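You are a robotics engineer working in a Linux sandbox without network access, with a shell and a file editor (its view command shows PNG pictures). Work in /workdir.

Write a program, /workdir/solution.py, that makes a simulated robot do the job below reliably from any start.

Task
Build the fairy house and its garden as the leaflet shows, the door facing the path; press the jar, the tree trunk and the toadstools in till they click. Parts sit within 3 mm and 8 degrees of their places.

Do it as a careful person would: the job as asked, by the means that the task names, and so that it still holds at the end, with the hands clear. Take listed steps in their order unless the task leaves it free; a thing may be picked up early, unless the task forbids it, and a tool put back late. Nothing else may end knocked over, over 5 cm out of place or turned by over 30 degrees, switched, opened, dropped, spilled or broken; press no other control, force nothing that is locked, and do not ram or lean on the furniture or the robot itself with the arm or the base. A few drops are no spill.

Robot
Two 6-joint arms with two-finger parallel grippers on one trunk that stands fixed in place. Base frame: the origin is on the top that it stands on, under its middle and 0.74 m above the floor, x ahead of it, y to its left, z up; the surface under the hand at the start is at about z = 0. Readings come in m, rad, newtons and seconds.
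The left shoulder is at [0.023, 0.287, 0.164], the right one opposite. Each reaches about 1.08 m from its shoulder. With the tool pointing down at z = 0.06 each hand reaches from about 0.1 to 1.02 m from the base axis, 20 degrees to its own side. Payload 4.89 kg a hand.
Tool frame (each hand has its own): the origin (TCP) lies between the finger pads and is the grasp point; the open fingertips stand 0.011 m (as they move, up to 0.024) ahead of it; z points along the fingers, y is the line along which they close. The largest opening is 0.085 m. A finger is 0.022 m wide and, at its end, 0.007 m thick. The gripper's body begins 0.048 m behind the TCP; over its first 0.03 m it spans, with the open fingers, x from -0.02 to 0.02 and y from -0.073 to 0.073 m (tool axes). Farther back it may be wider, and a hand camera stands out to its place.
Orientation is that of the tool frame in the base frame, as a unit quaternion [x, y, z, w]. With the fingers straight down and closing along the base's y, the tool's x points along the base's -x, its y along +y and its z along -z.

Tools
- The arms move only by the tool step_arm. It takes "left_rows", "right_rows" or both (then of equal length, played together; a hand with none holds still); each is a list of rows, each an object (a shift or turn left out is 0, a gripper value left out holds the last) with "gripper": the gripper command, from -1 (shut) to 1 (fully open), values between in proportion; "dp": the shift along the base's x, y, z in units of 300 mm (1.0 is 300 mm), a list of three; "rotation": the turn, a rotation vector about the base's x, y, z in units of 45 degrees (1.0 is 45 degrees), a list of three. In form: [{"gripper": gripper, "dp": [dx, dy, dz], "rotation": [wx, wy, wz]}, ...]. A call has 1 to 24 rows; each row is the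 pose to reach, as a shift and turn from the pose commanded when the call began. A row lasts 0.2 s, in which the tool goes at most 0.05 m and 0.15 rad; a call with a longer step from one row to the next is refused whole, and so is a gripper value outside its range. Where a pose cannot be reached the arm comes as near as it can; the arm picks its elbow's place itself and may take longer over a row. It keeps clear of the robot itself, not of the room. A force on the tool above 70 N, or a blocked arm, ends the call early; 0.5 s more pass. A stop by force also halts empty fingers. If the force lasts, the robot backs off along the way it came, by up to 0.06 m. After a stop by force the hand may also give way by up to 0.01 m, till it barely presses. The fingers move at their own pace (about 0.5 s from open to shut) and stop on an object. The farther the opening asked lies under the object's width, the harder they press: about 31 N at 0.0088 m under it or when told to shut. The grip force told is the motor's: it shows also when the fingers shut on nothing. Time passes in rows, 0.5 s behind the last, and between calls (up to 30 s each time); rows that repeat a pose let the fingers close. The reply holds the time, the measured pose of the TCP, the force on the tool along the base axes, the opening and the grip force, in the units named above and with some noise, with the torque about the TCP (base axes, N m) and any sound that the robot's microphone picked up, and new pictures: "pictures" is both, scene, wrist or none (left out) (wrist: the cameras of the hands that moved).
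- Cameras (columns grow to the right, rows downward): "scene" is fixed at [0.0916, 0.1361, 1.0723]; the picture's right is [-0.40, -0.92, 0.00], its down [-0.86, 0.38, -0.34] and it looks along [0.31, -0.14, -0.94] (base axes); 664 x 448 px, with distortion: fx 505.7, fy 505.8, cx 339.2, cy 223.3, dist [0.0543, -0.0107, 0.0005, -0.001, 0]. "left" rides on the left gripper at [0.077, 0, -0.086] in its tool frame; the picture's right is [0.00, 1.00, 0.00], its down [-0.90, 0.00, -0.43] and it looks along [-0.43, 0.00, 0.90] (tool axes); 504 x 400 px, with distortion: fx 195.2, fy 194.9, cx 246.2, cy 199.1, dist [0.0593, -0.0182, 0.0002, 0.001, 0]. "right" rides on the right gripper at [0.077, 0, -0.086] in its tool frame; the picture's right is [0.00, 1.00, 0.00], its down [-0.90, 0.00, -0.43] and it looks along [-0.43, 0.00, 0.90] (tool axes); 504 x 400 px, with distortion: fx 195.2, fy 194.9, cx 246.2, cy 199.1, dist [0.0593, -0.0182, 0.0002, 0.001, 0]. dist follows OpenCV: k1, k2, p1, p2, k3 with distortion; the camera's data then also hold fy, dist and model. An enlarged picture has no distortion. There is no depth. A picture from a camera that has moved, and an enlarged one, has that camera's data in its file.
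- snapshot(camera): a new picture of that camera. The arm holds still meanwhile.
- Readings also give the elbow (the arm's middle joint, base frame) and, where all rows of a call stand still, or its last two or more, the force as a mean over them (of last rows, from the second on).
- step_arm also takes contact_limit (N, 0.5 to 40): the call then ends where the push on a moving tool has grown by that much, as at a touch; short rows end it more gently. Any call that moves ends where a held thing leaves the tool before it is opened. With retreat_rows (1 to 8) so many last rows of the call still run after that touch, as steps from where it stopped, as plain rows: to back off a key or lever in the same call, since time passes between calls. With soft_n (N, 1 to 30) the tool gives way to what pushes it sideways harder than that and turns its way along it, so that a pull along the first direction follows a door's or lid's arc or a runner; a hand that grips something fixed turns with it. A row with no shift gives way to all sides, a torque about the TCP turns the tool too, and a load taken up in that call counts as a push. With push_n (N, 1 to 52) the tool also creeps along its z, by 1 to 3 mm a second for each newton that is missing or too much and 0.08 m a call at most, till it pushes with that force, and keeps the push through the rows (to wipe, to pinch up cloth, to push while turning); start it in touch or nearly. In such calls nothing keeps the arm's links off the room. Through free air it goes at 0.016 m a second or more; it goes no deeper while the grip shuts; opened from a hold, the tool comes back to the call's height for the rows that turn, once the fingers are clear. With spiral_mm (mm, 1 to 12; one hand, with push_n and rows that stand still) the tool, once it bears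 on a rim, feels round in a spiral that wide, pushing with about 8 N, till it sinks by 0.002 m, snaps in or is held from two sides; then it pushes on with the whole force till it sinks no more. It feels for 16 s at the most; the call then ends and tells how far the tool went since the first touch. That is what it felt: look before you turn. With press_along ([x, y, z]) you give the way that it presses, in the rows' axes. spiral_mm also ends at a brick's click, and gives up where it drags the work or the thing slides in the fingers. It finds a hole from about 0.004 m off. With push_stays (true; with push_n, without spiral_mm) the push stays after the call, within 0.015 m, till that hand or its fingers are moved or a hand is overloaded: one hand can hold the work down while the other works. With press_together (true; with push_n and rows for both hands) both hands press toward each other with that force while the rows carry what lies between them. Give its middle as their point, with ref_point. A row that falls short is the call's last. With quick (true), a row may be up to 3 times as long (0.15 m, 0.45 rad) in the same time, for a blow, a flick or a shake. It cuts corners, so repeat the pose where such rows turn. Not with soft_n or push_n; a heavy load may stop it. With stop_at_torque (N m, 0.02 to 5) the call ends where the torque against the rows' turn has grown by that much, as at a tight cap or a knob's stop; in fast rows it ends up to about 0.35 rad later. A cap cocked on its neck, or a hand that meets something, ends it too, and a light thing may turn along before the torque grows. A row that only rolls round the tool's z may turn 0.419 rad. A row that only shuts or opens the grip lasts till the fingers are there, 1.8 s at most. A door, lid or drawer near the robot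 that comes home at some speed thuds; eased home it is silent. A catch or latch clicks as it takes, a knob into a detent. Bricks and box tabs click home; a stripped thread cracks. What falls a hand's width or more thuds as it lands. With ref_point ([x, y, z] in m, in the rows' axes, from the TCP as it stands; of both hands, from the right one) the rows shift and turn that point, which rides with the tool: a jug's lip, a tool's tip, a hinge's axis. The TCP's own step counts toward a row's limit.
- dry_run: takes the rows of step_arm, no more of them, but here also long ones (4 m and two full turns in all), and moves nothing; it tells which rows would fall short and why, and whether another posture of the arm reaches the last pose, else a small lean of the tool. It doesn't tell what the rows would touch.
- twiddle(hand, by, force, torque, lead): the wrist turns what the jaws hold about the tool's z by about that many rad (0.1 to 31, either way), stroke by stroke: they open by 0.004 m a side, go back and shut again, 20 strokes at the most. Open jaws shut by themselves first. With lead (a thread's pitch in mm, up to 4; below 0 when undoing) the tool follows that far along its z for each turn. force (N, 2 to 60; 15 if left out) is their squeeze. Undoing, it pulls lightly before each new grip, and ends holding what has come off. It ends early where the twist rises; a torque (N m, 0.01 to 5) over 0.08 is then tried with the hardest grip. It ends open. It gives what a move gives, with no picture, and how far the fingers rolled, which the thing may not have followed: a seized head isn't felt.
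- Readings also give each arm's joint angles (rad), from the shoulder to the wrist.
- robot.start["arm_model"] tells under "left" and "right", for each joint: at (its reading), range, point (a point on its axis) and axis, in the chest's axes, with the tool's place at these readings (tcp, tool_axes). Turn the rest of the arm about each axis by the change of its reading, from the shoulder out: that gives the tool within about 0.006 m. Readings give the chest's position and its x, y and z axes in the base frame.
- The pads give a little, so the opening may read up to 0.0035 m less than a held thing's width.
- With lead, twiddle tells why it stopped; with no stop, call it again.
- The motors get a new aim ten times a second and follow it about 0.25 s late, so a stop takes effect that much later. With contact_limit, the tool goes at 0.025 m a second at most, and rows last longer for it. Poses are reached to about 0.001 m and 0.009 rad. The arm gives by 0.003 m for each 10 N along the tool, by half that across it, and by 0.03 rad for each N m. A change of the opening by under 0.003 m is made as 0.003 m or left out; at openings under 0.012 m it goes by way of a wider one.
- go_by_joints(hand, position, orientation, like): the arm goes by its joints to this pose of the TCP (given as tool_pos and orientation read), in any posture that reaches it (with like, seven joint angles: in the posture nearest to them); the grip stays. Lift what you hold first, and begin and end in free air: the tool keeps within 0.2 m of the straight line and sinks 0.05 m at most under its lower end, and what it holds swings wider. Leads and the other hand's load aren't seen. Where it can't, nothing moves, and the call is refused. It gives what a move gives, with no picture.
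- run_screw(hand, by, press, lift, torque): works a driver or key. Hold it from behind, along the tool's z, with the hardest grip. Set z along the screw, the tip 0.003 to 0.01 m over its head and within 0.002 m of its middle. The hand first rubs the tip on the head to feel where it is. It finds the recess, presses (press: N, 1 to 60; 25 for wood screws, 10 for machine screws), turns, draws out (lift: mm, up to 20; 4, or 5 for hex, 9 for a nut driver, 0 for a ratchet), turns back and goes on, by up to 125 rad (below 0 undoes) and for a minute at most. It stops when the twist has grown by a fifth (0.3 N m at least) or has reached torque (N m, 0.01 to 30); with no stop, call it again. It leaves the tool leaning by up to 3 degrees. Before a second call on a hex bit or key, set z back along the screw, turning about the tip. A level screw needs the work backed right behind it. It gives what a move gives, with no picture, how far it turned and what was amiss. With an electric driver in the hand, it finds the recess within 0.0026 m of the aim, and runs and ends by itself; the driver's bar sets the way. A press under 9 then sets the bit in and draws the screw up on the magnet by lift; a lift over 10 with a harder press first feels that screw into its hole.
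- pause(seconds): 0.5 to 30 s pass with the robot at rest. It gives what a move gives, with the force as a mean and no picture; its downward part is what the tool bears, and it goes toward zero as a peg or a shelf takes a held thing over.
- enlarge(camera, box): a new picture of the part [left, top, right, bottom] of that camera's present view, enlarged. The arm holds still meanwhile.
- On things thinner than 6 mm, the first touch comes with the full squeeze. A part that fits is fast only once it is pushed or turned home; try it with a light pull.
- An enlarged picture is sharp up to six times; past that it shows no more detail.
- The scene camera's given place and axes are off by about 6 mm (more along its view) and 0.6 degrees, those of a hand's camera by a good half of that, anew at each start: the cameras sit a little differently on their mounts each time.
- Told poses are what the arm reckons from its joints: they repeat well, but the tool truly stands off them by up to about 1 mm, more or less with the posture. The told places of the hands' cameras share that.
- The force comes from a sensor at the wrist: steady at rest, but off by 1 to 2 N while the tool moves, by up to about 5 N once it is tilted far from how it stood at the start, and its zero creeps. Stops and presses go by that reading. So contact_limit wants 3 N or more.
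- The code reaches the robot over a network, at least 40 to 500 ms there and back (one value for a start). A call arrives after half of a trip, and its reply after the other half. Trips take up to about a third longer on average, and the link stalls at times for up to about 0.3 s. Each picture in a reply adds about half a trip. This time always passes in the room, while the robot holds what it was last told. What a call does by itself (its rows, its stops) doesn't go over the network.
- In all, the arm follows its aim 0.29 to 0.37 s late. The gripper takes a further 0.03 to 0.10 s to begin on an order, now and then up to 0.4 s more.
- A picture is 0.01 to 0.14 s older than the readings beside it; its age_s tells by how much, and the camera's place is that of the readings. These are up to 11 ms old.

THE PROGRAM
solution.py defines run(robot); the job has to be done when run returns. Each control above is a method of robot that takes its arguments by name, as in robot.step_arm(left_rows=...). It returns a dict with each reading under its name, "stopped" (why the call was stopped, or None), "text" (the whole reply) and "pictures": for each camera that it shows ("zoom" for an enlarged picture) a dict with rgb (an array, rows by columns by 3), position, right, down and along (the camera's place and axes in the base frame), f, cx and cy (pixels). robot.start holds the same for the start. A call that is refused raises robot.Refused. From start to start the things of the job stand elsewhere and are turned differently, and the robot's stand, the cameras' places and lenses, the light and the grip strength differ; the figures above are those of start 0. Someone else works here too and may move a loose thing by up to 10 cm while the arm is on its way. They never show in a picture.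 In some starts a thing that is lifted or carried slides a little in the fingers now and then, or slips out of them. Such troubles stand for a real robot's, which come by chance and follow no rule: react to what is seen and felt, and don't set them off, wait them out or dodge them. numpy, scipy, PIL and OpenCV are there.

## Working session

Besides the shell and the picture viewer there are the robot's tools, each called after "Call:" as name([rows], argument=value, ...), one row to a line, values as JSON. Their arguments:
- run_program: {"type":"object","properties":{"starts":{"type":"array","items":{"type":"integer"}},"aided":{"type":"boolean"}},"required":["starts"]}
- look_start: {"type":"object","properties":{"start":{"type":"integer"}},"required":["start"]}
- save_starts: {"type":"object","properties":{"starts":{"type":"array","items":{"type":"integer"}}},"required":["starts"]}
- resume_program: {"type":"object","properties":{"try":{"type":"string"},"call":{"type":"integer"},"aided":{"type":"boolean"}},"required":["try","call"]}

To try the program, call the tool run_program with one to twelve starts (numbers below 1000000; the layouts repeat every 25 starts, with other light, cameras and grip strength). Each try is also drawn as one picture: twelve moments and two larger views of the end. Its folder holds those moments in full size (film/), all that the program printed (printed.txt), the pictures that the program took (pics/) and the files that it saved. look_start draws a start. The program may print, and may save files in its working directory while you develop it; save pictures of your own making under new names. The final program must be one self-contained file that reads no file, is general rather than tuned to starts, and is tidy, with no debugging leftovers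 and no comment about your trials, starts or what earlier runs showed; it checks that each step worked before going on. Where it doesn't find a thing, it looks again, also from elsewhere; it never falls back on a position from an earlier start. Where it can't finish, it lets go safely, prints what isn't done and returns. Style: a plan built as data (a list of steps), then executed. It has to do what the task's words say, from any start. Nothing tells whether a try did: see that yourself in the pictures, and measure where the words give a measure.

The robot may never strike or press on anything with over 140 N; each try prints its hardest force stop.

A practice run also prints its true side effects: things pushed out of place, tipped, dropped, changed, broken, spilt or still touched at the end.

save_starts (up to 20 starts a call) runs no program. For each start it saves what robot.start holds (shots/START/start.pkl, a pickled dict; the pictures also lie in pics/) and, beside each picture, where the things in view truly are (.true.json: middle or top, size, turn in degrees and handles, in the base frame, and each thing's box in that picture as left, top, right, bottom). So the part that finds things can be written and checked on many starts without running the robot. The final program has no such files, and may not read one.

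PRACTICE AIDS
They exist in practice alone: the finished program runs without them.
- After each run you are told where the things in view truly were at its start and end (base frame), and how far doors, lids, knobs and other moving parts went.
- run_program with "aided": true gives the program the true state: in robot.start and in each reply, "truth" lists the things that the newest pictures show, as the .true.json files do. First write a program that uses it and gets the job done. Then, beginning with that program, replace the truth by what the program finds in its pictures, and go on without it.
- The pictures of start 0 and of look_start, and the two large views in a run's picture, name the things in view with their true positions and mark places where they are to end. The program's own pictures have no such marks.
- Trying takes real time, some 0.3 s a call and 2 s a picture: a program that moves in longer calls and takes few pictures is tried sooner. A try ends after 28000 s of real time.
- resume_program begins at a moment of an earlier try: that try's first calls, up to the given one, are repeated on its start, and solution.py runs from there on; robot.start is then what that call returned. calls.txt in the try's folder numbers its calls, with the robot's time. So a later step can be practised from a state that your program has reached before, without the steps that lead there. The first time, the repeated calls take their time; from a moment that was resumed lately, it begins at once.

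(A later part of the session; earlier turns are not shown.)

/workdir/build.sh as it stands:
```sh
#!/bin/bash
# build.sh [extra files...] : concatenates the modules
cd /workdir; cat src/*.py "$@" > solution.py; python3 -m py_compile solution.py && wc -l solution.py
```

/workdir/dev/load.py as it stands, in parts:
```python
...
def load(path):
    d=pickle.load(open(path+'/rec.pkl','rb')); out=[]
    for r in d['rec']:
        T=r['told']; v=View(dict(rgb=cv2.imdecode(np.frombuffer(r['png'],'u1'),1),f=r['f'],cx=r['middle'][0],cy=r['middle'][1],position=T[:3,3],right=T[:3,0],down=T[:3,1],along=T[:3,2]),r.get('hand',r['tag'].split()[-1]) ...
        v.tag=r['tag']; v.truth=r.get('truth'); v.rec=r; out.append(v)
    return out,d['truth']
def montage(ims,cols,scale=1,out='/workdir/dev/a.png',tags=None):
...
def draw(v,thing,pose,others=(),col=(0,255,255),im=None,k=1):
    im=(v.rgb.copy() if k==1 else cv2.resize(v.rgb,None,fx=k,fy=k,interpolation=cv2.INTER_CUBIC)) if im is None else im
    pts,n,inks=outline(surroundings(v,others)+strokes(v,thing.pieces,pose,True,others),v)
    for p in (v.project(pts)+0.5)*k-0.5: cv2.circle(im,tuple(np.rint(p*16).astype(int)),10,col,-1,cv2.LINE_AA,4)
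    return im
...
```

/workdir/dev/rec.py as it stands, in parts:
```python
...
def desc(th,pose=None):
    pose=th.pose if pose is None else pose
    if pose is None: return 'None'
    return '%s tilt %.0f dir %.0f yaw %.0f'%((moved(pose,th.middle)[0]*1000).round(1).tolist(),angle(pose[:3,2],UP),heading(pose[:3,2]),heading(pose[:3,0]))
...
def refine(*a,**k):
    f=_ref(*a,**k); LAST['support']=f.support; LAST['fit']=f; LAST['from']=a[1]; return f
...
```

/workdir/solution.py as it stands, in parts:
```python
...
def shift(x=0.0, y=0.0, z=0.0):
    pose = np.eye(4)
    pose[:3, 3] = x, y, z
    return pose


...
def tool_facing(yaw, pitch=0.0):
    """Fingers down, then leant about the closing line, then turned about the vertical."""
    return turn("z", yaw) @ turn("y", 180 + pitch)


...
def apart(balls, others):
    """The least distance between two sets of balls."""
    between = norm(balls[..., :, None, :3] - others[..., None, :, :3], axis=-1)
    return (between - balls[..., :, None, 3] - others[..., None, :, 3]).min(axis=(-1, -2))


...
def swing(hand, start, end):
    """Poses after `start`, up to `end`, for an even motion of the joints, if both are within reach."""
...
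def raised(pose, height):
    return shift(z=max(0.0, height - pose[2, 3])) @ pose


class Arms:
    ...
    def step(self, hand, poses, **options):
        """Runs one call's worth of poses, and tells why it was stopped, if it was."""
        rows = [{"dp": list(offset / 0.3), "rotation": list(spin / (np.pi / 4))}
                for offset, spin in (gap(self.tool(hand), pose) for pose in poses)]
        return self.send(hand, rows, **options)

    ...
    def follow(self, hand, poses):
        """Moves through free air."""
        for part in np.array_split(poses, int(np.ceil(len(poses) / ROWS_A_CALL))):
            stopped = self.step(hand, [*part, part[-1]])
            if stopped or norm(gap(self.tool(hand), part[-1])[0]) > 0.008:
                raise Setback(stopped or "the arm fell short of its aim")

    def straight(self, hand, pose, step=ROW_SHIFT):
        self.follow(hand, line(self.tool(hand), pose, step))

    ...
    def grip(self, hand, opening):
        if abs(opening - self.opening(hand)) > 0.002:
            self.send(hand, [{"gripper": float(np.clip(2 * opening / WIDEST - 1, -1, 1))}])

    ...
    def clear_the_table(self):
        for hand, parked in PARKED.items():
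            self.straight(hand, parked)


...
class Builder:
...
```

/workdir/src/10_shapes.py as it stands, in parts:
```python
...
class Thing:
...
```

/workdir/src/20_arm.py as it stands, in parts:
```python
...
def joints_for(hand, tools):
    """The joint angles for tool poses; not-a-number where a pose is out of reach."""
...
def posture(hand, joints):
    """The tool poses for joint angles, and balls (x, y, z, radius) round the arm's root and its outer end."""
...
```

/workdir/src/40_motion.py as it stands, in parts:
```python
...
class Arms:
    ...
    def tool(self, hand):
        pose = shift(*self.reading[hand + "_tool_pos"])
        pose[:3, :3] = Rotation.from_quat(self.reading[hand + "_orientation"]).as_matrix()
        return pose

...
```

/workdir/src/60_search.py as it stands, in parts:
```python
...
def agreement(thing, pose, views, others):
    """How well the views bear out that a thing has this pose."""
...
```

View /workdir/runs/013_start0/film/07_479s.png

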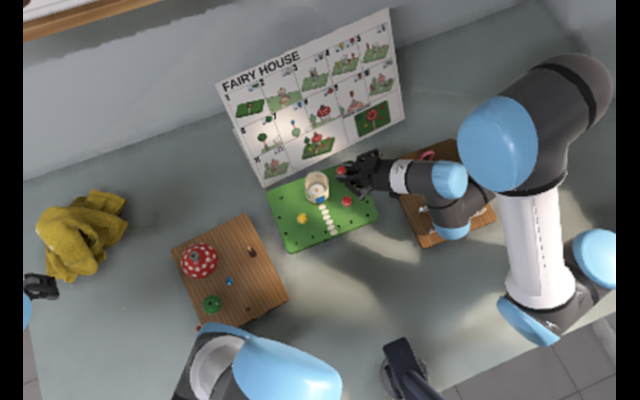

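```bash
cd /workdir/dev; cat > t2.py <<'EOF'
from load import *
V,_=load('/workdir/runs/013_start9')
v=V[43]; T=v.tool.copy(); T[:3,3]=[.2119,-.1247,.0629]
j=joints_for('left',T[None]); print(j.round(2)); _,root,end=posture('left',j); print(end[0,[0,9,10,14,15,18,19,25,34]].round(3)); print(root[0,[9,22]].round(3))
for n,k,p in v.rec['things']:
    if p is not None: print(n,desc(Thing(n,k,p)))
EOF
python3 t2.py; cd ..; grep -v hunch runs/013_start9/log.txt | cut -c1-200 | grep -v mapped | sed -n 1,50p
```

```text
[[ 0.72  0.63  2.42  3.79  0.75 -0.67]]
[[ 0.249  0.255  0.507  0.042]
 [ 0.274  0.233  0.147  0.042]
 [ 0.285  0.241  0.117  0.04 ]
 [ 0.193  0.136  0.117  0.04 ]
 [ 0.183  0.135  0.11   0.04 ]
 [ 0.25   0.077  0.191  0.04 ]
 [ 0.247  0.099  0.195  0.04 ]
 [ 0.224 -0.048  0.108  0.04 ]
 [ 0.23  -0.006  0.04   0.025]]
[[-0.031  0.316  0.164  0.05 ]
 [ 0.158  0.151  0.507  0.05 ]]
slab [365.0, -59.3, 16.0] tilt 0 dir 42 yaw -85
leaflet [583.1, -49.3, 132.5] tilt 0 dir 37 yaw -90
left board [314.7, 214.0, 9.0] tilt 0 dir 42 yaw 90
right board [314.3, -316.9, 9.0] tilt 0 dir -132 yaw 90
candle [394.3, -56.5, 47.6] tilt 0 dir 43 yaw -26
yellow toadstool [451.4, -347.7, 10.4] tilt 73 dir 66 yaw 155
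front red toadstool [339.1, -316.7, 28.5] tilt 4 dir 126 yaw -0
back red toadstool [538.9, -334.1, 10.1] tilt 73 dir -91 yaw -3
tree trunk [329.6, 143.8, 43.0] tilt 0 dir -168 yaw 1
tree crown [264.3, 272.0, 36.7] tilt 1 dir -154 yaw -0
bird [255.6, 323.9, 16.0] tilt 5 dir 74 yaw 138
roof [376.9, 261.0, 42.6] tilt 0 dir -154 yaw -2
chimney pot [229.7, 87.5, 7.5] tilt 88 dir -99 yaw -9
left side fence [279.6, -268.9, 29.8] tilt 0 dir 72 yaw 90
left front fence [224.7, -268.7, 29.1] tilt 0 dir 82 yaw 90
right front fence [279.5, -362.8, 29.2] tilt 0 dir 113 yaw 90
right side fence [225.0, -362.5, 30.0] tilt 0 dir 76 yaw 90
arch [398.9, -315.4, 39.0] tilt 1 dir 91 yaw 90
  40.9 calibrate left 4 sup 0.92 [0.9, -3.3, 0.9, -0.3, -0.0, 0.1] [364.7, -59.3, 16.0] tilt 0 dir 52 yaw -85 | err [-0.3, -1.3, 0.0] true tilt 0 yaw -85.0
  71.2 calibrate right 4 sup 0.92 [-3.5, 1.0, -1.9, 0.2, 0.0, -0.3] [364.7, -59.5, 16.0] tilt 0 dir 39 yaw -85 | err [-0.3, -1.5, -0.0] true tilt 0 yaw -85.0
 133.8 examine jar pic 22 0.58 [485.5, 170.3, 30.2] tilt 90 dir -92 yaw -2 False | err [-0.5, 0.3, 1.2] true tilt 90 yaw -2.0
 150.8 examine left side fence pic 24 0.77 [279.6, -268.9, 29.8] tilt 0 dir 72 yaw 90 True | err [-0.4, -0.9, 0.8] true tilt 0 yaw -90.0
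 160.2 examine left front fence pic 26 0.80 [224.7, -268.7, 29.1] tilt 0 dir 82 yaw 90 True | err [-0.3, -0.7, 0.1] true tilt 0 yaw -90.0
 169.9 examine right front fence pic 28 0.76 [279.5, -362.8, 29.2] tilt 0 dir 113 yaw 90 True | err [-0.5, -0.8, 0.2] true tilt 0 yaw -90.0
 186.9 examine right side fence pic 30 0.77 [225.0, -362.5, 30.0] tilt 0 dir 76 yaw 90 True | err [-0.0, -0.5, 1.0] true tilt 0 yaw -90.0
 200.2 examine candle pic 32 0.86 [242.7, 190.4, 37.0] tilt 0 dir 26 yaw -6 True | err [-0.3, -0.6, -0.0] true tilt 0 yaw 87.0
 200.2 PLAN candle #71 left cost 0.2 w 36 exact open 50/50 lean 0/0 to [394.6, -57.1, 47.2] tilt 0 dir 39 yaw -25
 208.3 track candle pic 33 sup 0.99 moved [0.3, -0.1, -0.0] | err [-0.0, -0.7, -0.0] true tilt 0 yaw 87.0
 213.5   lower short -0.2
 215.6   holding 35.6
 223.1 in_hand candle pic 34 sup 0.80 foot moved [-1.5, -0.1, 1.1] rot [-0.3, 1.7, 0.2] | err [0.9, -1.6, -1.0] true tilt 0 yaw 67.0
 223.1 track slab pic 35 sup 0.83 moved [0.4, 0.1, -0.0] | err [0.0, -1.3, -0.0] true tilt 0 yaw -85.0
 228.5   lower short 0.4
 238.4 examine candle pic 37 0.73 [394.3, -56.5, 47.6] tilt 0 dir 43 yaw -26 True | err [0.3, -0.5, 0.6] true tilt 0 yaw 67.0
 238.4 BUILT candle [-0.6, 0.5, 0.3] 0.0 cpu 112
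 246.5 examine jar pic 39 0.58 [485.2, 170.1, 29.5] tilt 90 dir -91 yaw -1 False | err [-0.8, 0.1, 0.5] true tilt 90 yaw -2.0
 246.5 PLAN jar #96 left cost 1.6 w 80 PINCH open 85/85 lean 0/0 to [510.0, 255.7, 29.2] tilt 90 dir -91 yaw -1
 251.6 track jar pic 40 sup 0.65 moved [0.1, -0.5, 0.1] | err [-0.6, -0.4, 0.6] true tilt 90 yaw -2.0
 257.7   lower short -0.2
 259.8   holding 57.2
 270.9   lower short 1.5
 279.5 examine jar pic 42 0.60 [510.8, 254.7, 28.6] tilt 89 dir -77 yaw 13 False | err [-0.2, -0.3, 0.6] true tilt 90 yaw 14.0
 279.5 PLAN jar #113 left cost 3.0 w 58 exact open 72/72 lean 29/60 to [210.0, -134.3, 39.0] tilt 0 dir 0 yaw -30
 286.0 track jar pic 43 sup 0.85 moved [-0.0, -0.3, 0.0] | err [-0.2, -0.6, 0.6] true tilt 90 yaw 14.0
 291.9   lower short -0.1
 294.0   holding 56.8
 302.4 in_hand jar pic 44 sup 0.97 foot moved [1.6, 0.1, -0.7] rot [0.0, 0.5, -0.0] | err [0.3, 1.7, -0.7] true tilt 1 yaw -20.0
 306.4    #126 {'contact_limit': 4.5} [211.9, -124.7, 62.9] [-1.6, 4.5, 0.3] 0.0568 in row 7 (left hand): the arm was blocked (forearm on something outside); the ['the left forearm leant on something,
 306.4   lower short 10.6
 307.8    #127 {} [212.0, -124.7, 63.0] [-1.9, 4.7, 1.3] 0.0724  ['the left forearm leant on something, up to 12 N']
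 342.9 examine jar pic 49 0.66 [210.6, -136.1, 39.6] tilt 0 dir -128 yaw -20 True | err [0.6, -1.1, 0.6] true tilt 0 yaw -20.0
 342.9 PLAN jar #142 right cost 0.2 w 58 exact open 72/72 lean 0/0 to [395.0, -56.9, 61.0] tilt 0 dir 42 yaw -85
 347.4 track jar pic 50 sup 0.56 moved [-0.0, 0.4, 0.0] | err [0.6, -0.6, 0.6] true tilt 0 yaw -20.0
 353.0   lower short 0.1
 355.0   holding 58.0
 362.8 in_hand jar pic 51 sup 0.49 foot moved [0.5, -1.1, -0.5] rot [0.7, 0.1, 0.3] | err [-1.0, -0.5, 1.8] true tilt 0 yaw -85.0
 362.8 track slab pic 52 sup 0.77 moved [0.1, 0.1, -0.0] | err [0.1, -1.2, -0.0] true tilt 0 yaw -85.0
 369.2    #156 {'contact_limit': 4.5} [395.6, -56.5, 99.1] [-0.4, 0.0, 1.2] 0.058 in row 15 (right hand): the force on the tool changed by as much as was asked []
 369.2   lower short 3.9
 386.9    #157 {'push_n': 26, 'spiral_mm': 3} [398.3, -56.6, 99.0] [-5.0, 0.4, 6.1] 0.058  ['the right tool went since the first touch: [0.0027, -0.0001, -0.0003]']
 388.8    #158 {'push_n': 26} [398.6, -56.6, 95.8] [-4.9, 0.1, 21.4] 0.058  []
 405.1 check_slab sup 0.88 [364.6, -59.6, 16.0] tilt 0 dir 49 yaw -85 | err [-0.4, -1.6, -0.0] true tilt 0 yaw -85.0
 425.3 examine jar pic 61 0.67 [395.4, -56.5, 63.4] tilt 0 dir 129 yaw -84 True | err [0.4, -0.5, 1.4] true tilt 0 yaw -85.0
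 425.3 PRESS jar
 432.9   lower short 0.8
 434.9    #184 {'push_n': 36} [396.1, -55.9, 124.2] [-4.5, -4.4, 35.4] 0.0  ['heard: snap']
 436.6   ! press_home the arm fell short of its aim
 449.0 check_slab sup 0.88 [364.9, -59.6, 16.0] tilt 0 dir 51 yaw -85 | err [-0.1, -1.6, -0.0] true tilt 0 yaw -85.0
```

```bash
cd /workdir; cat > dev/e8.py <<'EOF'


def run(robot):
    b=Builder(robot); A=b.arms; A.clear_the_table(); h='right'
    def fk(swing_,lift,elbow,lean,sway,roll): return posture(h,np.array([[swing_,lift,elbow,lift+elbow-np.radians(lean),sway,roll]]))[0][0]
    def report(tag):
        T=A.tool(h); j=joints_for(h,T[None]); _,root,end=posture(h,j)
        print(tag,A.reading['stopped'],[l for l in A.reading['text'].split('\n') if l.startswith('the ')]); print('  joints',A.reading[h+'_joint angles'],'mine',j.round(3).tolist(),'force',A.reading[h+'_force'])
        print('  tcp',T[:3,3].round(4),'knee',end[0,10,:3].round(4),'w1',end[0,15,:3].round(4),'cam',end[0,34,:3].round(4),'z',T[:3,2].round(2),'x',T[:3,0].round(2))
    A.grip(h,0.03)
    home=shift(0.45,-0.45,0.27)@tool_facing(0)
    for tag,T,low in PROBES(fk):
        A.follow(h,swing(h,A.tool(h),home)); A.follow(h,swing(h,A.tool(h),raised(T,0.25))); A.straight(h,T)
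        for i in range(low):
            t=A.tool(h)
            if A.step(h,[shift(z=-0.001*k)@t for k in range(1,21)],contact_limit=4) or 'leant' in A.reading['text']: break
        report(tag); A.step(h,[shift(z=0.01*k)@A.tool(h) for k in range(1,6)]); A.straight(h,raised(A.tool(h),0.25))
def PROBES(fk):
    def at(T,index,z):
        end=posture('right',joints_for('right',T[None]))[2]; return shift(z=z-end[0,index,2])@T
    return [('knee, lean-80',at(fk(-0.15,0.7,2.35,-80,1.57,0),10,0.14),5),
            ('knee, lean-45 sideways',at(fk(-0.5,0.7,2.35,-45,0.5,1.4),10,0.14),5),
            ('camera under, lean 60',at(fk(-0.15,0.8,1.3,60,1.57,0),34,0.075),3),
            ('camera under, lean 45',at(fk(-0.15,0.8,1.3,45,1.57,0),34,0.085),3)]
EOF
./build.sh dev/rec.py dev/e8.py; cd dev; python3 - <<'EOF'
from solution import *
h='right'
def fk(swing_,lift,elbow,lean,sway,roll): return posture(h,np.array([[swing_,lift,elbow,lift+elbow-np.radians(lean),sway,roll]]))[0][0]
for tag,T,low in PROBES(fk):
    j=joints_for(h,np.array([raised(T,0.25),T,shift(z=-0.02*low)@T])); _,root,end=posture(h,j); print(tag,j.round(2)); print('tcp',T[:3,3].round(3),'knee',end[1,10].round(3),'cam',end[1,34].round(3),'top',end[0,:,2].max().round(2),end[0,:,0].max().round(2),apart(end[:,4:],root))
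EOF
```

```text
1797 solution.py
knee, lean-80 [[-0.15  0.39  2.36  4.15  1.57  0.  ]
 [-0.15  0.56  2.37  4.33  1.57  0.  ]
 [-0.15  0.89  2.3   4.59  1.57  0.  ]]
tcp [ 0.639 -0.372  0.196] knee [ 0.364 -0.479  0.14   0.04 ] cam [ 0.535 -0.356  0.134  0.025] top 0.56 0.65 [0.08697585 0.08687113 0.09082201]
knee, lean-45 sideways [[-0.5   0.2   2.33  3.31  0.5   1.4 ]
 [-0.5   0.56  2.37  3.71  0.5   1.4 ]
 [-0.5   0.89  2.3   3.98  0.5   1.4 ]]
tcp [ 0.632 -0.338  0.129] knee [ 0.326 -0.58   0.14   0.04 ] cam [ 0.532 -0.333  0.2    0.025] top 0.58 0.66 [0.08928644 0.08687113 0.09082201]
camera under, lean 60 [[-0.15  0.64  1.05  0.64  1.57  0.  ]
 [-0.15  0.93  1.33  1.22  1.57  0.  ]
 [-0.15  1.03  1.32  1.3   1.57  0.  ]]
tcp [ 0.558 -0.36  -0.041] knee [ 0.694 -0.529  0.167  0.04 ] cam [ 0.598 -0.366  0.075  0.025] top 0.5 0.78 [0.11996517 0.11996517 0.11996517]
camera under, lean 45 [[-0.15  0.63  0.98  0.82  1.57  0.  ]
 [-0.15  0.88  1.32  1.42  1.57  0.  ]
 [-0.15  0.97  1.33  1.51  1.57  0.  ]]
tcp [ 0.617 -0.368 -0.037] knee [ 0.694 -0.529  0.205  0.04 ] cam [ 0.626 -0.37   0.085  0.025] top 0.51 0.8 [0.11996517 0.11996517 0.11996517]
```

```bash
cd /workdir; python3 - <<'EOF'
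p='dev/e8.py'; s=open(p).read()
s=s[:s.index("    return [('knee")]+'''    return [('knee, lean-80',at(fk(-0.15,0.7,2.45,-80,1.57,2.6),10,0.14),5),
            ('knee, lean-45 sideways',at(fk(-0.5,0.7,2.45,-45,0.5,2.4),10,0.14),5),
            ('camera under, lean 60',at(fk(-0.15,0.3,1.7,60,1.57,2.9),34,0.06),3),
            ('camera under, lean 70',at(fk(-0.15,0.3,1.7,70,1.57,2.9),34,0.06),3)]
'''
open(p,'w').write(s)
EOF
./build.sh dev/rec.py dev/e8.py; cd dev; python3 - <<'EOF'
from solution import *
h='right'
def fk(swing_,lift,elbow,lean,sway,roll): return posture(h,np.array([[swing_,lift,elbow,lift+elbow-np.radians(lean),sway,roll]]))[0][0]
for tag,T,low in PROBES(fk):
    j=joints_for(h,np.array([raised(T,0.25),T,shift(z=-0.02*low)@T])); _,root,end=posture(h,j); print(tag,j.round(2)); print('tcp',T[:3,3].round(3),'knee',end[1,10].round(3),'cam',end[1,34].round(3),'top',end[0,:,2].max().round(2),end[0,:,0].max().round(2),apart(end[:,4:],root))
EOF
```

```text
1797 solution.py
knee, lean-80 [[-0.15  0.34  2.47  4.21  1.57  2.6 ]
 [-0.15  0.54  2.47  4.4   1.57  2.6 ]
 [  nan   nan   nan   nan   nan   nan]]
tcp [ 0.6   -0.366  0.196] knee [ 0.326 -0.473  0.14   0.04 ] cam [ 0.528 -0.313  0.28   0.025] top 0.56 0.6 [0.07877493 0.07866518        nan]
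knee, lean-45 sideways [[-0.5   0.12  2.43  3.33  0.5   2.4 ]
 [-0.5   0.54  2.47  3.79  0.5   2.4 ]
 [-0.5   0.9   2.4   4.09  0.5   2.4 ]]
tcp [ 0.597 -0.319  0.129] knee [ 0.291 -0.561  0.14   0.04 ] cam [ 0.55  -0.357  0.235  0.025] top 0.59 0.63 [0.08192572 0.07866518 0.08405579]
camera under, lean 60 [[-0.15  0.26  1.62  0.83  1.57  2.9 ]
 [-0.15  0.45  1.83  1.24  1.57  2.9 ]
 [-0.15  0.56  1.87  1.38  1.57  2.9 ]]
tcp [ 0.399 -0.336  0.081] knee [ 0.535 -0.505  0.288  0.04 ] cam [ 0.52  -0.334  0.06   0.025] top 0.58 0.62 [0.11996517 0.1160105  0.11514936]
camera under, lean 70 [[-0.15  0.28  1.67  0.73  1.57  2.9 ]
 [-0.15  0.47  1.84  1.09  1.57  2.9 ]
 [-0.15  0.58  1.87  1.23  1.57  2.9 ]]
tcp [ 0.366 -0.33   0.101] knee [ 0.535 -0.505  0.278  0.04 ] cam [ 0.481 -0.329  0.06   0.025] top 0.57 0.61 [0.11996517 0.11582149 0.11505517]
```

Call:
run_program(starts=[5], aided=true)

```text
start 5: the program ran to its end; ended at 150 s after 44 calls; force stops 0; side effects: none; picture: runs/014_start5/film.png
truly, at the start (base frame, m): garden slab middle [0.427, 0.097, 0.016], turned -92.0 degrees; small electric candle middle [0.315, 0.269, 0.037], turned -151.0 degrees; spotted roof middle [0.431, 0.408, 0.043], turned 94.0 degrees; chimney pot middle [0.278, 0.344, 0.022], turned 94.0 degrees; tree crown middle [0.318, 0.411, 0.037], turned 94.0 degrees; little bird middle [0.353, 0.36, 0.024], turned -86.0 degrees; picket fence middle [0.274, -0.129, 0.029], turned -84.0 degrees; picket fence middle [0.284, -0.222, 0.029], turned -84.0 degrees; picket fence middle [0.329, -0.123, 0.029], turned -84.0 degrees; picket fence middle [0.339, -0.216, 0.029], turned -84.0 degrees; garden arch middle [0.453, -0.156, 0.042], turned -84.0 degrees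; cottage jar middle [0.451, 0.317, 0.057], turned -51.0 degrees; tree trunk middle [0.393, 0.288, 0.043], turned 94.0 degrees; toadstool middle [0.386, -0.101, 0.028], turned 96.0 degrees; toadstool middle [0.393, -0.163, 0.028], turned 96.0 degrees; toadstool middle [0.4, -0.224, 0.028], turned 96.0 degrees
truly, at the end (base frame, m): garden slab middle [0.427, 0.097, 0.016], turned -92.0 degrees; small electric candle middle [0.315, 0.269, 0.037], turned -151.0 degrees; spotted roof middle [0.431, 0.408, 0.043], turned 94.0 degrees; chimney pot middle [0.278, 0.344, 0.022], turned 94.0 degrees; tree crown middle [0.318, 0.411, 0.037], turned 94.0 degrees; little bird middle [0.353, 0.36, 0.024], turned -86.0 degrees; picket fence middle [0.274, -0.129, 0.029], turned -84.0 degrees; picket fence middle [0.284, -0.222, 0.029], turned -84.0 degrees; picket fence middle [0.329, -0.123, 0.029], turned -84.0 degrees; picket fence middle [0.339, -0.216, 0.029], turned -84.0 degrees; garden arch middle [0.453, -0.156, 0.042], turned -84.0 degrees; cottage jar middle [0.451, 0.317, 0.057], turned -51.0 degrees; tree trunk middle [0.393, 0.288, 0.043], turned 94.0 degrees; toadstool middle [0.386, -0.101, 0.028], turned 96.0 degrees; toadstool middle [0.393, -0.163, 0.028], turned 96.0 degrees; toadstool middle [0.4, -0.224, 0.028], turned 96.0 degrees
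knee, lean-80 stopped in row 16 (right hand): the arm was blocked (forearm on something outside); the commanded pose is now the measured one ['the right forearm leant on something, up to 78 N']
  joints [-0.148, 0.761, 0.0, 2.438, 4.602, 1.571, 2.597] mine [[-0.148, 0.761, 2.437, 4.604, 1.571, 2.598]] force [0.5, 0.4, -0.8]
  tcp [ 0.6    -0.3649  0.1392] knee [ 0.326  -0.4727  0.0804] w1 [ 0.346  -0.3271  0.0705] cam [ 0.5265 -0.3121  0.222 ] z [ 0.98 -0.15 -0.16] x [0.22 0.49 0.84]
knee, lean-45 sideways stopped in row 15 (right hand): the arm was blocked (forearm on something outside); the commanded pose is now the measured one ['the right forearm leant on something, up to 81 N']
  joints [-0.503, 0.763, 0.0, 2.436, 3.988, 0.49, 2.398] mine [[-0.503, 0.764, 2.436, 3.989, 0.489, 2.399]] force [0.5, -1.3, 0.8]
  tcp [ 0.5974 -0.319   0.0705] knee [ 0.2911 -0.5621  0.0796] w1 [ 0.3558 -0.4299  0.0725] cam [ 0.5496 -0.3574  0.1767] z [ 0.72  0.61 -0.33] x [0.24 0.23 0.94]
camera under, lean 60 stopped in row 9 (right hand): the force on the tool changed by as much as was asked; the commanded pose now lies on the row's line, as far along as the tool got []
  joints [-0.154, 0.534, 0.0, 1.866, 1.353, 1.566, 2.901] mine [[-0.155, 0.532, 1.867, 1.354, 1.565, 2.9]] force [-1.3, 0.4, 0.4]
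  tcp [ 0.3985 -0.3357  0.0334] knee [ 0.5329 -0.507   0.2413] w1 [ 0.5506 -0.361   0.25  ] cam [ 0.5195 -0.3358  0.0129] z [-0.85  0.14 -0.5 ] x [ 0.52  0.16 -0.84]
camera under, lean 70 stopped in row 9 (right hand): the force on the tool changed by as much as was asked; the commanded pose now lies on the row's line, as far along as the tool got []
  joints [-0.15, 0.552, 0.0, 1.868, 1.201, 1.569, 2.899] mine [[-0.15, 0.551, 1.868, 1.201, 1.569, 2.9]] force [-1.5, 0.7, 0.4]
  tcp [ 0.3659 -0.3302  0.0545] knee [ 0.5344 -0.5048  0.2319] w1 [ 0.5529 -0.3589  0.2413] cam [ 0.4816 -0.3285  0.0137] z [-0.93  0.14 -0.35] x [ 0.37  0.19 -0.91]
```

```bash
cd /workdir
grep -v hunch runs/013_start1/log.txt | cut -c1-170 | grep -v mapped | awk '/candle/||/bird/||/crown/||/!/' | head -48; echo; grep -v hunch runs/013_start9/log.txt | cut -c1-170 | sed -n '/BUILT tree crown/,$p' | head -40
```

```text
 120.3 examine candle pic 20 0.91 [193.5, 344.9, 37.5] tilt 0 dir -142 yaw 2 True | err [0.5, -0.1, 0.5] true tilt 0 yaw 86.0
 120.3 PLAN candle #45 left cost 1.2 w 36 exact open 50/50 lean 15/15 to [299.3, 165.9, 47.3] tilt 0 dir 114 yaw -65
 129.1 track candle pic 21 sup 0.98 moved [0.2, -0.5, -0.0] | err [0.8, -0.7, 0.5] true tilt 0 yaw 86.0
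 136.0   ! pick_up the fingers met something on their way to the candle
 154.2   ! look_round there is no free way for the arm
 162.6 examine candle pic 28 0.90 [193.8, 344.9, 36.9] tilt 0 dir 141 yaw 2 True | err [0.8, -0.1, -0.1] true tilt 0 yaw 86.0
 162.6 PLAN candle #68 left cost 1.5 w 36 exact open 50/50 lean 15/15 to [299.7, 165.6, 47.2] tilt 0 dir 122 yaw -80
 173.8 track candle pic 29 sup 0.97 moved [-0.2, -0.4, -0.0] | err [0.6, -0.5, -0.1] true tilt 0 yaw 86.0
 178.0   ! lower the robot refused a move (row 1 steps farther than a row can; nothing moved)
 178.0   ! pick_up the robot refused a move (row 1 steps farther than a row can; nothing moved)
 195.9   ! look_round there is no free way for the arm
 205.1 examine candle pic 36 0.91 [193.9, 345.2, 37.0] tilt 0 dir -72 yaw 5 True | err [0.9, 0.2, -0.0] true tilt 0 yaw 86.0
 205.1 PLAN candle #92 left cost 1.4 w 36 exact open 50/50 lean 15/15 to [299.6, 165.7, 47.2] tilt 0 dir 123 yaw -80
 214.7 track candle pic 37 sup 0.97 moved [0.0, -0.8, -0.0] | err [0.9, -0.7, -0.0] true tilt 0 yaw 86.0
 218.9   ! lower the robot refused a move (row 1 steps farther than a row can; nothing moved)
 218.9   ! pick_up the robot refused a move (row 1 steps farther than a row can; nothing moved)
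 247.4 examine candle pic 45 0.90 [193.8, 344.5, 37.0] tilt 0 dir -28 yaw 4 True | err [0.8, -0.5, 0.0] true tilt 0 yaw 86.0
 247.4 PLAN candle #117 left cost 1.7 w 36 exact open 50/50 lean 23/22 to [299.6, 165.8, 47.2] tilt 0 dir 130 yaw -65
 258.6 track candle pic 46 sup 0.75 moved [-0.4, 0.6, -0.0] | err [0.4, 0.1, 0.0] true tilt 0 yaw 86.0
 272.4 in_hand candle pic 47 sup 0.92 foot moved [-1.0, -0.3, 1.2] rot [0.2, 2.4, 0.1] | err [1.3, 1.7, -0.9] true tilt 0 yaw 17.0
 287.2 examine candle pic 50 0.75 [299.6, 165.8, 47.1] tilt 0 dir 50 yaw -65 True | err [0.6, -0.2, 0.1] true tilt 0 yaw 16.0
 287.2 BUILT candle [-0.1, -0.1, -0.1] 0.0 cpu 81
 552.0   ! press_home the arm fell short of its aim
 592.1   ! press_home the arm fell short of its aim
 674.4 examine tree crown pic 108 0.88 [227.4, 460.3, 37.2] tilt 0 dir 50 yaw 1 True | err [0.4, -0.7, 0.2] true tilt 0 yaw 86.0
 674.4 PLAN tree crown #342 left cost 0.5 w 43 exact open 57/57 lean 15/15 to [216.7, 196.8, 80.9] tilt 0 dir 103 yaw -50
 679.4 track tree crown pic 109 sup 0.79 moved [0.3, 0.4, 0.0] | err [0.7, -0.3, 0.3] true tilt 0 yaw 86.0
 692.4 in_hand tree crown pic 110 sup 0.80 foot moved [1.4, 0.2, -3.4] rot [0.2, -0.8, 0.4] | err [0.0, 0.4, 3.1] true tilt 1 yaw 35.0
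 694.1 in_hand tree crown pic 111 sup 0.80 foot moved [-0.1, -0.1, -0.2] rot [0.0, -0.0, -0.1] | err [0.6, 0.4, 4.0] true tilt 1 yaw 35.0
 694.1   ! track the tree trunk is not where it was
 747.0 examine tree crown pic 120 0.81 [227.7, 460.2, 37.9] tilt 0 dir 93 yaw 3 True | err [0.7, 0.2, 0.9] true tilt 0 yaw 86.0
 747.0 PLAN tree crown #381 left cost 0.7 w 43 exact open 57/57 lean 15/15 to [216.2, 197.1, 80.9] tilt 0 dir 112 yaw -110
 753.5 track tree crown pic 121 sup 0.89 moved [0.7, -0.8, 0.0] | err [1.4, -0.5, 1.0] true tilt 0 yaw 86.0
 767.5 in_hand tree crown pic 122 sup 0.70 foot moved [-2.7, -0.3, 1.5] rot [-0.4, -2.3, 0.9] | err [0.3, 0.1, 0.3] true tilt 1 yaw -27.0
 782.3 examine tree crown pic 125 0.73 [215.5, 196.1, 81.8] tilt 0 dir 43 yaw -114 True | err [0.5, -0.9, 0.8] true tilt 0 yaw -27.0
 782.3 BUILT tree crown [-0.7, -1.0, 0.9] 0.0 cpu 116
 789.1 examine bird pic 127 0.97 [254.7, 405.2, 24.6] tilt 0 dir 178 yaw -95 True | err [0.7, 0.2, 0.6] true tilt 0 yaw -94.0
 789.1 PLAN bird #405 left cost 1.4 w 16 exact open 30/30 lean 7/8 to [216.3, 198.3, 106.2] tilt 0 dir 112 yaw -5
 795.0 track bird pic 128 sup 0.85 moved [-0.6, 0.3, 0.0] | err [0.1, 0.5, 0.6] true tilt 0 yaw -94.0
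 814.0 in_hand bird pic 129 sup 0.68 foot moved [0.3, 0.3, -2.0] rot [-0.0, 0.6, -0.3] | err [0.5, 0.4, 1.8] true tilt 0 yaw -5.0
 814.0 track tree crown pic 130 sup 0.72 moved [0.4, 1.1, 0.0] | err [0.9, 0.2, 0.8] true tilt 0 yaw -27.0
 858.9 examine bird pic 138 0.98 [255.1, 405.7, 24.4] tilt 0 dir 172 yaw -95 True | err [1.1, -0.3, 0.4] true tilt 0 yaw -94.0
 858.9 PLAN bird #442 left cost 1.5 w 16 exact open 30/30 lean 7/8 to [216.2, 198.1, 106.2] tilt 0 dir 115 yaw -5
 867.1 track bird pic 139 sup 0.82 moved [-1.0, -0.2, 0.0] | err [0.1, -0.5, 0.4] true tilt 0 yaw -94.0
 886.2 in_hand bird pic 140 sup 0.67 foot moved [0.3, 0.4, -0.7] rot [-0.1, 0.6, -0.1] | err [0.7, -0.3, 1.4] true tilt 0 yaw -5.0
 886.2 track tree crown pic 141 sup 0.71 moved [-0.1, 0.4, 0.0] | err [0.8, 0.4, 0.8] true tilt 0 yaw -27.0
 933.3 examine bird pic 149 0.97 [255.2, 405.8, 24.0] tilt 0 dir 168 yaw -94 True | err [0.2, -0.2, 0.0] true tilt 0 yaw -94.0
 933.3 PLAN bird #479 left cost 1.8 w 16 exact open 30/30 lean 7/8 to [216.2, 198.0, 106.2] tilt 0 dir 117 yaw -5

 846.1 BUILT tree crown [-0.5, 0.3, 1.6] 0.0 cpu 155
 854.6 examine bird pic 124 0.83 [255.9, 324.6, 17.1] tilt 0 dir 55 yaw 139 True | err [-0.1, -0.4, 0.1] true tilt 0 yaw 139.0
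 854.6 PLAN bird #395 left cost 3.2 w 24 exact open 38/38 lean 7/8 to [413.0, 30.6, 106.3] tilt 0 dir 54 yaw -85
 865.6 track bird pic 125 sup 0.73 moved [0.7, -0.0, 0.0] | err [0.6, -0.5, 0.1] true tilt 0 yaw 139.0
 870.9   lower short 0.5
 873.9   ! pick_up the fingers did not close on the bird as planned
 887.6 check_slab sup 0.92 [364.4, -59.6, 16.0] tilt 0 dir 57 yaw -85 | err [-0.6, -1.6, 0.0] true tilt 0 yaw -85.0
 908.5 examine bird pic 133 0.86 [237.4, 364.1, 9.6] tilt 113 dir -138 yaw -48 True | err [0.4, -1.9, 1.6] true tilt 110 yaw 176.0
 908.5 PLAN bird #421 left cost 2.9 w 38 PINCH open 48/52 lean 20/20 to [225.0, 285.4, 33.8] tilt 113 dir 132 yaw -138
 921.5 track bird pic 134 sup 0.67 moved [-0.2, -0.1, 0.0] | err [0.2, -2.1, 1.6] true tilt 110 yaw 176.0
 927.1   lower short -0.1
 928.7   holding 16.8
 941.2   lower short -0.1
 951.2 examine bird pic 136 0.76 [225.7, 285.0, 26.7] tilt 105 dir 120 yaw 155 True | err [-0.3, -1.0, -0.3] true tilt 104 yaw 163.0
 951.2 PLAN bird #441 left cost 1.3 w 38 PINCH open 48/52 lean 20/20 to [225.0, 270.4, 26.9] tilt 105 dir 120 yaw 155
 961.0 track bird pic 137 sup 0.76 moved [0.9, 0.1, -0.0] | err [0.6, -0.9, -0.3] true tilt 104 yaw 163.0
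 966.2   lower short 0.1
 968.3   holding 21.6
 975.5    #451 {'contact_limit': 4.5} [227.3, 271.6, 48.6] [1.7, -0.1, 0.3] 0.0216 in row 9 (left hand): the force on the tool changed by as much as was asked;  []
 975.5   lower short 1.1
 985.1 examine bird pic 139 0.76 [224.1, 269.9, 28.1] tilt 103 dir 121 yaw -167 True | err [-0.9, -1.1, 1.1] true tilt 103 yaw 160.0
 985.1 PLAN bird #458 left cost 1.3 w 30 PINCH open 40/44 lean 20/20 to [225.0, 240.4, 27.4] tilt 103 dir 121 yaw -167
 991.8 track bird pic 140 sup 0.74 moved [0.3, -0.5, -0.0] | err [-0.7, -1.6, 1.0] true tilt 103 yaw 160.0
 997.0   lower short -0.1
 998.4   holding 6.0
1005.1    #468 {'contact_limit': 4.5} [225.9, 231.6, 54.3] [1.1, -1.5, 0.6] 0.006 in row 7 (left hand): the force on the tool changed by as much as was asked;  []
1005.1   lower short 6.8
1015.2 examine bird pic 142 0.73 [222.8, 243.7, 27.0] tilt 108 dir 109 yaw 61 True | err [-1.2, -1.3, 1.0] true tilt 107 yaw 71.0
1015.2 PLAN bird #475 left cost 0.9 w 38 PINCH open 48/52 lean 0/0 to [225.0, 240.4, 26.5] tilt 108 dir 109 yaw 61
1023.5 track bird pic 143 sup 0.72 moved [0.6, 0.4, -0.0] | err [-0.6, -0.9, 1.0] true tilt 107 yaw 71.0
1028.8   lower short 0.1
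1031.1   holding 15.6
1038.3   lower short 0.7
1047.8 examine bird pic 145 0.77 [215.6, 225.9, 26.7] tilt 86 dir 132 yaw -132 True | err [-0.4, -1.1, 0.7] true tilt 88 yaw -138.0
1047.8 PLAN bird #492 left cost 0.8 w 30 PINCH open 40/44 lean 0/0 to [225.0, 240.4, 26.5] tilt 86 dir 132 yaw -132
1054.9 track bird pic 146 sup 0.77 moved [-0.0, -0.1, 0.0] | err [-0.5, -1.2, 0.7] true tilt 88 yaw -138.0
1060.1   lower short 0.4
1061.5   holding 22.0
1070.1   lower short 0.6
1079.8 examine bird pic 148 0.80 [221.7, 237.3, 27.4] tilt 87 dir 132 yaw -136 True | err [-0.3, -0.7, 0.4] true tilt 88 yaw -140.0
```

```bash
cd /workdir/dev; cat > t3.py <<'EOF'
from load import *
V,_=load('/workdir/runs/013_start0')
def things(v): return [Thing(n,k,p) for n,k,p in v.rec['things'] if p is not None]
vs=V[130:132]; T=things(vs[0]); roof=[t for t in T if t.kind=='roof'][0]; others=[t for t in T if t is not roof]
print(desc(roof)); f=refine(roof,roof.pose,vs,others); print(desc(roof,f.pose),f.support,agreement(roof,f.pose,vs,others),agreement(roof,roof.pose,vs,others))
ims=[draw(v,roof,f.pose,others) for v in vs]
V,_=load('/workdir/runs/013_start9'); ims+=[V[i].rgb for i in range(len(V)) if V[i].tag=='examine bird'][:4]
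montage(ims,3,0.8)
EOF
python3 t3.py
```

```text
[459.6, 13.2, 116.3] tilt 0 dir 80 yaw 104
[458.8, 13.7, 117.6] tilt 0 dir 143 yaw 103 0.8583086724857769 0.5313579337159818 0.522497939961151
```

View /workdir/dev/a.png

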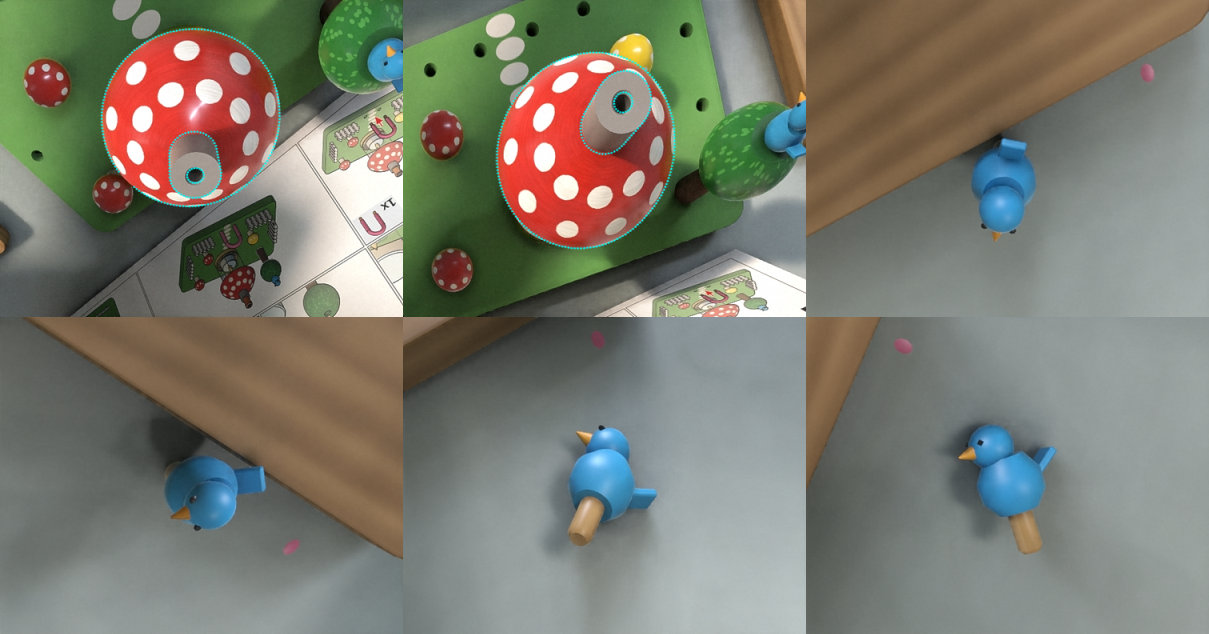

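```bash
cd /workdir; sed -n '/PLAN candle #45/,/check_slab/p' runs/013_start1/log.txt | cut -c1-200; grep -v hunch runs/013_start5/log.txt | cut -c1-230 | grep -v "mapped\|examine\|PLAN\|holding\|check_slab" | sed -n '3,45p'; cat dev/shapefit.py | head -70
```

```text
 120.3 PLAN candle #45 left cost 1.2 w 36 exact open 50/50 lean 15/15 to [299.3, 165.9, 47.3] tilt 0 dir 114 yaw -65
 129.1 track candle pic 21 sup 0.98 moved [0.2, -0.5, -0.0] | err [0.8, -0.7, 0.5] true tilt 0 yaw 86.0
 136.0   lower short 96.8
 136.0   ! pick_up the fingers met something on their way to the candle
 148.4 check_slab sup 0.92 [297.1, 135.7, 16.0] tilt 0 dir 122 yaw -5 | err [0.1, -0.3, -0.0] true tilt 0 yaw -5.0
 147.6 track candle pic 23 sup 0.98 moved [-0.3, 0.3, 0.0] | err [-0.4, 0.8, 0.0] true tilt 0 yaw -151.0
 153.0   lower short 0.2
 159.3 in_hand candle pic 24 sup 0.74 foot moved [-1.7, 1.0, 1.9] rot [0.1, 0.6, -1.0] | err [1.5, -0.1, -1.3] true tilt 0 yaw -168.0
 159.3 track slab pic 25 sup 0.79 moved [0.2, -0.1, 0.0] | err [0.4, 0.6, 0.0] true tilt 0 yaw -92.0
 165.0    #62 {'contact_limit': 4.5} [455.7, 96.6, 60.8] [1.0, -0.2, 0.5] 0.0356 in row 9 (left hand): the force on the tool changed by as much as was asked;  []
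 165.0   lower short 1.9
 174.6 BUILT candle [-0.2, -0.1, -0.4] 0.0 cpu 71
 190.7 track jar pic 30 sup 0.79 moved [0.1, 0.8, 0.0] | err [-0.8, 1.2, 0.1] true tilt 0 yaw -51.0
 196.3   lower short 0.4
 205.6 in_hand jar pic 31 sup 0.62 foot moved [1.1, 1.1, -1.6] rot [-0.4, -0.0, 0.3] | err [-0.2, 1.7, 2.3] true tilt 0 yaw -90.0
 205.6 track slab pic 32 sup 0.77 moved [0.3, 0.1, -0.0] | err [0.7, 0.7, -0.0] true tilt 0 yaw -92.0
 211.7    #87 {'contact_limit': 4.5} [458.1, 95.4, 103.5] [-0.3, 0.6, -1.7] 0.0572 in row 12 (left hand): the force on the tool changed by as much as was asked; []
 211.7   lower short 9.4
 222.7    #88 {'push_n': 26, 'spiral_mm': 3} [459.2, 96.7, 95.7] [0.3, -1.7, -8.8] 0.0568 in row 5 (left hand): it sank and bears again, or is held from two sides; the ['the left tool went since the first touch: [0.0013, 0.001, -0
 233.8 BUILT jar [0.9, 0.8, 0.5] 4.7 cpu 75
 252.9 track yellow toadstool pic 37 sup 0.87 moved [0.3, 0.5, 0.0] | err [0.1, 0.3, 1.8] true tilt 0 yaw 96.0
 258.7   lower short 0.3
 268.5 in_hand yellow toadstool pic 38 sup 0.95 foot moved [1.7, 0.4, -1.4] rot [-0.1, 0.7, 0.3] | err [-1.0, -0.4, 3.2] true tilt 0 yaw 142.0
 268.5 track slab pic 39 sup 0.85 moved [0.7, 0.2, 0.0] | err [-0.6, 0.9, 0.0] true tilt 0 yaw -91.0
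 273.9    #114 {'contact_limit': 4.5} [408.1, 157.8, 70.5] [0.8, -0.1, 1.1] 0.0256 in row 8 (right hand): the force on the tool changed by as much as was asked; []
 273.9   lower short 15.0
 281.5    #115 {'push_n': 26, 'spiral_mm': 3} [408.0, 157.5, 46.4] [1.3, 1.0, -1.2] 0.0248 in row 5 (right hand): it sank and bears again, or is held from two sides; th ['the right tool went since the first touch: [0.0001, -0.0001
 293.1 BUILT yellow toadstool [0.1, 0.5, 2.0] 0.0 cpu 78
 306.7 track front red toadstool pic 44 sup 0.91 moved [0.1, -0.6, 0.0] | err [0.3, 0.9, 2.4] true tilt 0 yaw 96.0
 312.3   lower short 0.3
 321.4 in_hand front red toadstool pic 45 sup 0.88 foot moved [1.9, 0.7, -2.0] rot [-0.2, 1.3, 0.4] | err [-0.9, -0.6, 4.6] true tilt 0 yaw 124.0
 321.4 track slab pic 46 sup 0.75 moved [0.3, 0.4, 0.1] | err [-0.4, 1.3, 0.1] true tilt 0 yaw -91.0
 326.3    #141 {'contact_limit': 4.5} [407.4, 41.6, 71.3] [0.6, 0.1, 1.4] 0.0256 in row 6 (right hand): the force on the tool changed by as much as was asked; []
 326.3   lower short 16.2
 337.2    #142 {'push_n': 26, 'spiral_mm': 3} [405.5, 40.6, 53.2] [1.5, 0.3, -1.6] 0.0248 in row 5 (right hand): it sank and bears again, or is held from two sides; th ['the right tool went since the first touch: [-0.0018, -0.0012
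 347.1 PRESS front red toadstool
 360.0   lower short 0.8
 362.0    #155 {'push_n': 36} [406.2, 40.9, 76.4] [-4.0, -2.9, 35.1] 0.0  []
 363.6   ! press_home the arm fell short of its aim
 392.3 BUILT front red toadstool [-0.3, -0.6, 1.9] 0.0 cpu 86
 412.6 track back red toadstool pic 59 sup 0.75 moved [1.0, 0.2, -0.0] | err [0.7, 0.6, 2.3] true tilt 0 yaw 96.0
 418.4   lower short -0.1
 423.7 in_hand back red toadstool pic 60 sup 0.96 foot moved [0.8, 0.6, -0.2] rot [-0.3, 1.0, 0.1] | err [0.2, 0.7, 2.1] true tilt 0 yaw 108.0
 423.7 track slab pic 61 sup 0.69 moved [-0.1, -0.2, 0.0] | err [-0.6, 1.0, 0.1] true tilt 0 yaw -91.0
 429.2    #191 {'contact_limit': 4.5} [480.0, 18.6, 69.4] [0.6, 0.6, 0.1] 0.0252 in row 9 (left hand): the force on the tool changed by as much as was asked;  []
 429.2   lower short 12.6
 434.4    #192 {'push_n': 26, 'spiral_mm': 3} [480.2, 18.7, 51.9] [0.0, -0.2, -0.7] 0.0248 in row 5 (left hand): it sank and bears again, or is held from two sides; the ['the left tool went since the first touch: [0.0002, 0.0003, 
 448.3 BUILT back red toadstool [0.5, 0.2, 2.0] 0.0 cpu 91
from load import *
import solution
def edge_points(v,thing,pose,others,reach):
    layers,image,hulls=paint(surroundings(v,others)+strokes(v,thing.pieces,pose,True,others),v.project,v.size); out=[]
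    for n,st in enumerate(layers):
        if not st.own: continue
        L=[s._replace(own=(i==n)) for i,s in enumerate(layers)]
        pts,nr,inks=outline(L,v)
        if len(pts)==0: continue
        dens=v.focal/moved(inv(v.camera),pts)[:,2].mean(); px=v.project(pts)
        miss,w=find_edges(v,px,nr,inks,max(2,reach*MM*dens))
        out.append((thing.pieces.index(st.piece),px+miss[:,None]*nr,w,dens))
    return out
def hulldist(px,P):
    H=P[cv2.convexHull(P.astype('f4'),returnPoints=False)[:,0]]; e=np.roll(H,-1,0)-H; ok=norm(e,axis=1)>1e-3; n=unit(e[ok]@[[0,-1],[1,0]])
    return (px@n.T-(H[ok]*n).sum(1)).max(1)
def fit(kind,make,p0,inst,leeway,iters=4,sig=1.5):
    """inst: list of [pose,views,others]; joint fit of params and per-instance pose"""
    names=list(p0); x=np.array([p0[k] for k in names],float); x0=x.copy(); n=len(x)
    for it in range(iters):
        reach=[1.6,1.2,0.8,0.6,0.6,0.6][it]
        base=make(**dict(zip(names,x))); SHAPES[kind]=base; th=Thing(kind,kind)
        var=[make(**dict(zip(names,x+0.05*np.eye(n)[i]))) for i in range(n)]
        A=np.eye(n)/sig**2; b=(x0-x)/sig**2; res=[]
        for I in inst:
            lw=I[3] if len(I)>3 else leeway
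            I[0],_,_=refine(th,I[0],I[1],I[2],lw,reaches=(3,2,1.2,.8) if it==0 else (1.2,0.8))
            J=[];r=[];W=[]; F=shift(*moved(I[0],th.middle)[0])
            for v in I[1]:
                for k,px,w,dens in edge_points(v,th,I[0],I[2],reach):
                    f=lambda pcs,T:hulldist(px,v.project(moved(T,pcs[k].points)))/dens*1000
                    d=f(base,I[0]); J.append(np.c_[np.array([(f(q,I[0])-d)/0.05 for q in var]).T,np.array([(f(base,F@twist(e*1e-4)@inv(F)@I[0])-d)/1e-4 for e in np.eye(6)]).T]); r.append(d); W.append(w/(1+(d/0.3)**2))
            if not J: continue
            J=np.vstack(J);r=np.concatenate(r);W=np.concatenate(W); res.append(np.abs(r))
            H=J.T*W@J; g=-J.T*W@r; H[n:,n:]+=np.diag(lw**-2.)
            K=H[:n,n:]@inv(H[n:,n:]); A+=H[:n,:n]-K@H[n:,:n]; b+=g[:n]-K@g[n:]
        x+=np.linalg.solve(A,b)
    SHAPES[kind]=make(**dict(zip(names,x)))
    print(kind,'med res %.3f'%np.median(np.concatenate(res)),' '.join(f'{k}={v:.2f}({s:.2f})' for k,v,s in zip(names,x,np.sqrt(np.diag(inv(A))))))
    return dict(zip(names,x))
def dataset(starts=STARTS):
    D={}
    for s in starts:
        V,truth=load(f'/workdir/runs/011_start{s}'); things,slab,o=calibrate(V,truth); D[s]=(V,things,slab,o,truth)
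    return D
def closeups(D,kind,cond=lambda t:t.pose[2,2]>0.99):
    out=[]
    for s,(V,things,slab,o,truth) in D.items():
        for i,t in enumerate(things):
            vs=[v for v in V if v.tag.startswith(f'close {kind} {i} ')]
            if vs and cond(t) and not(s==3 and kind=='candle'): out.append((s,t,vs))
    return out
```

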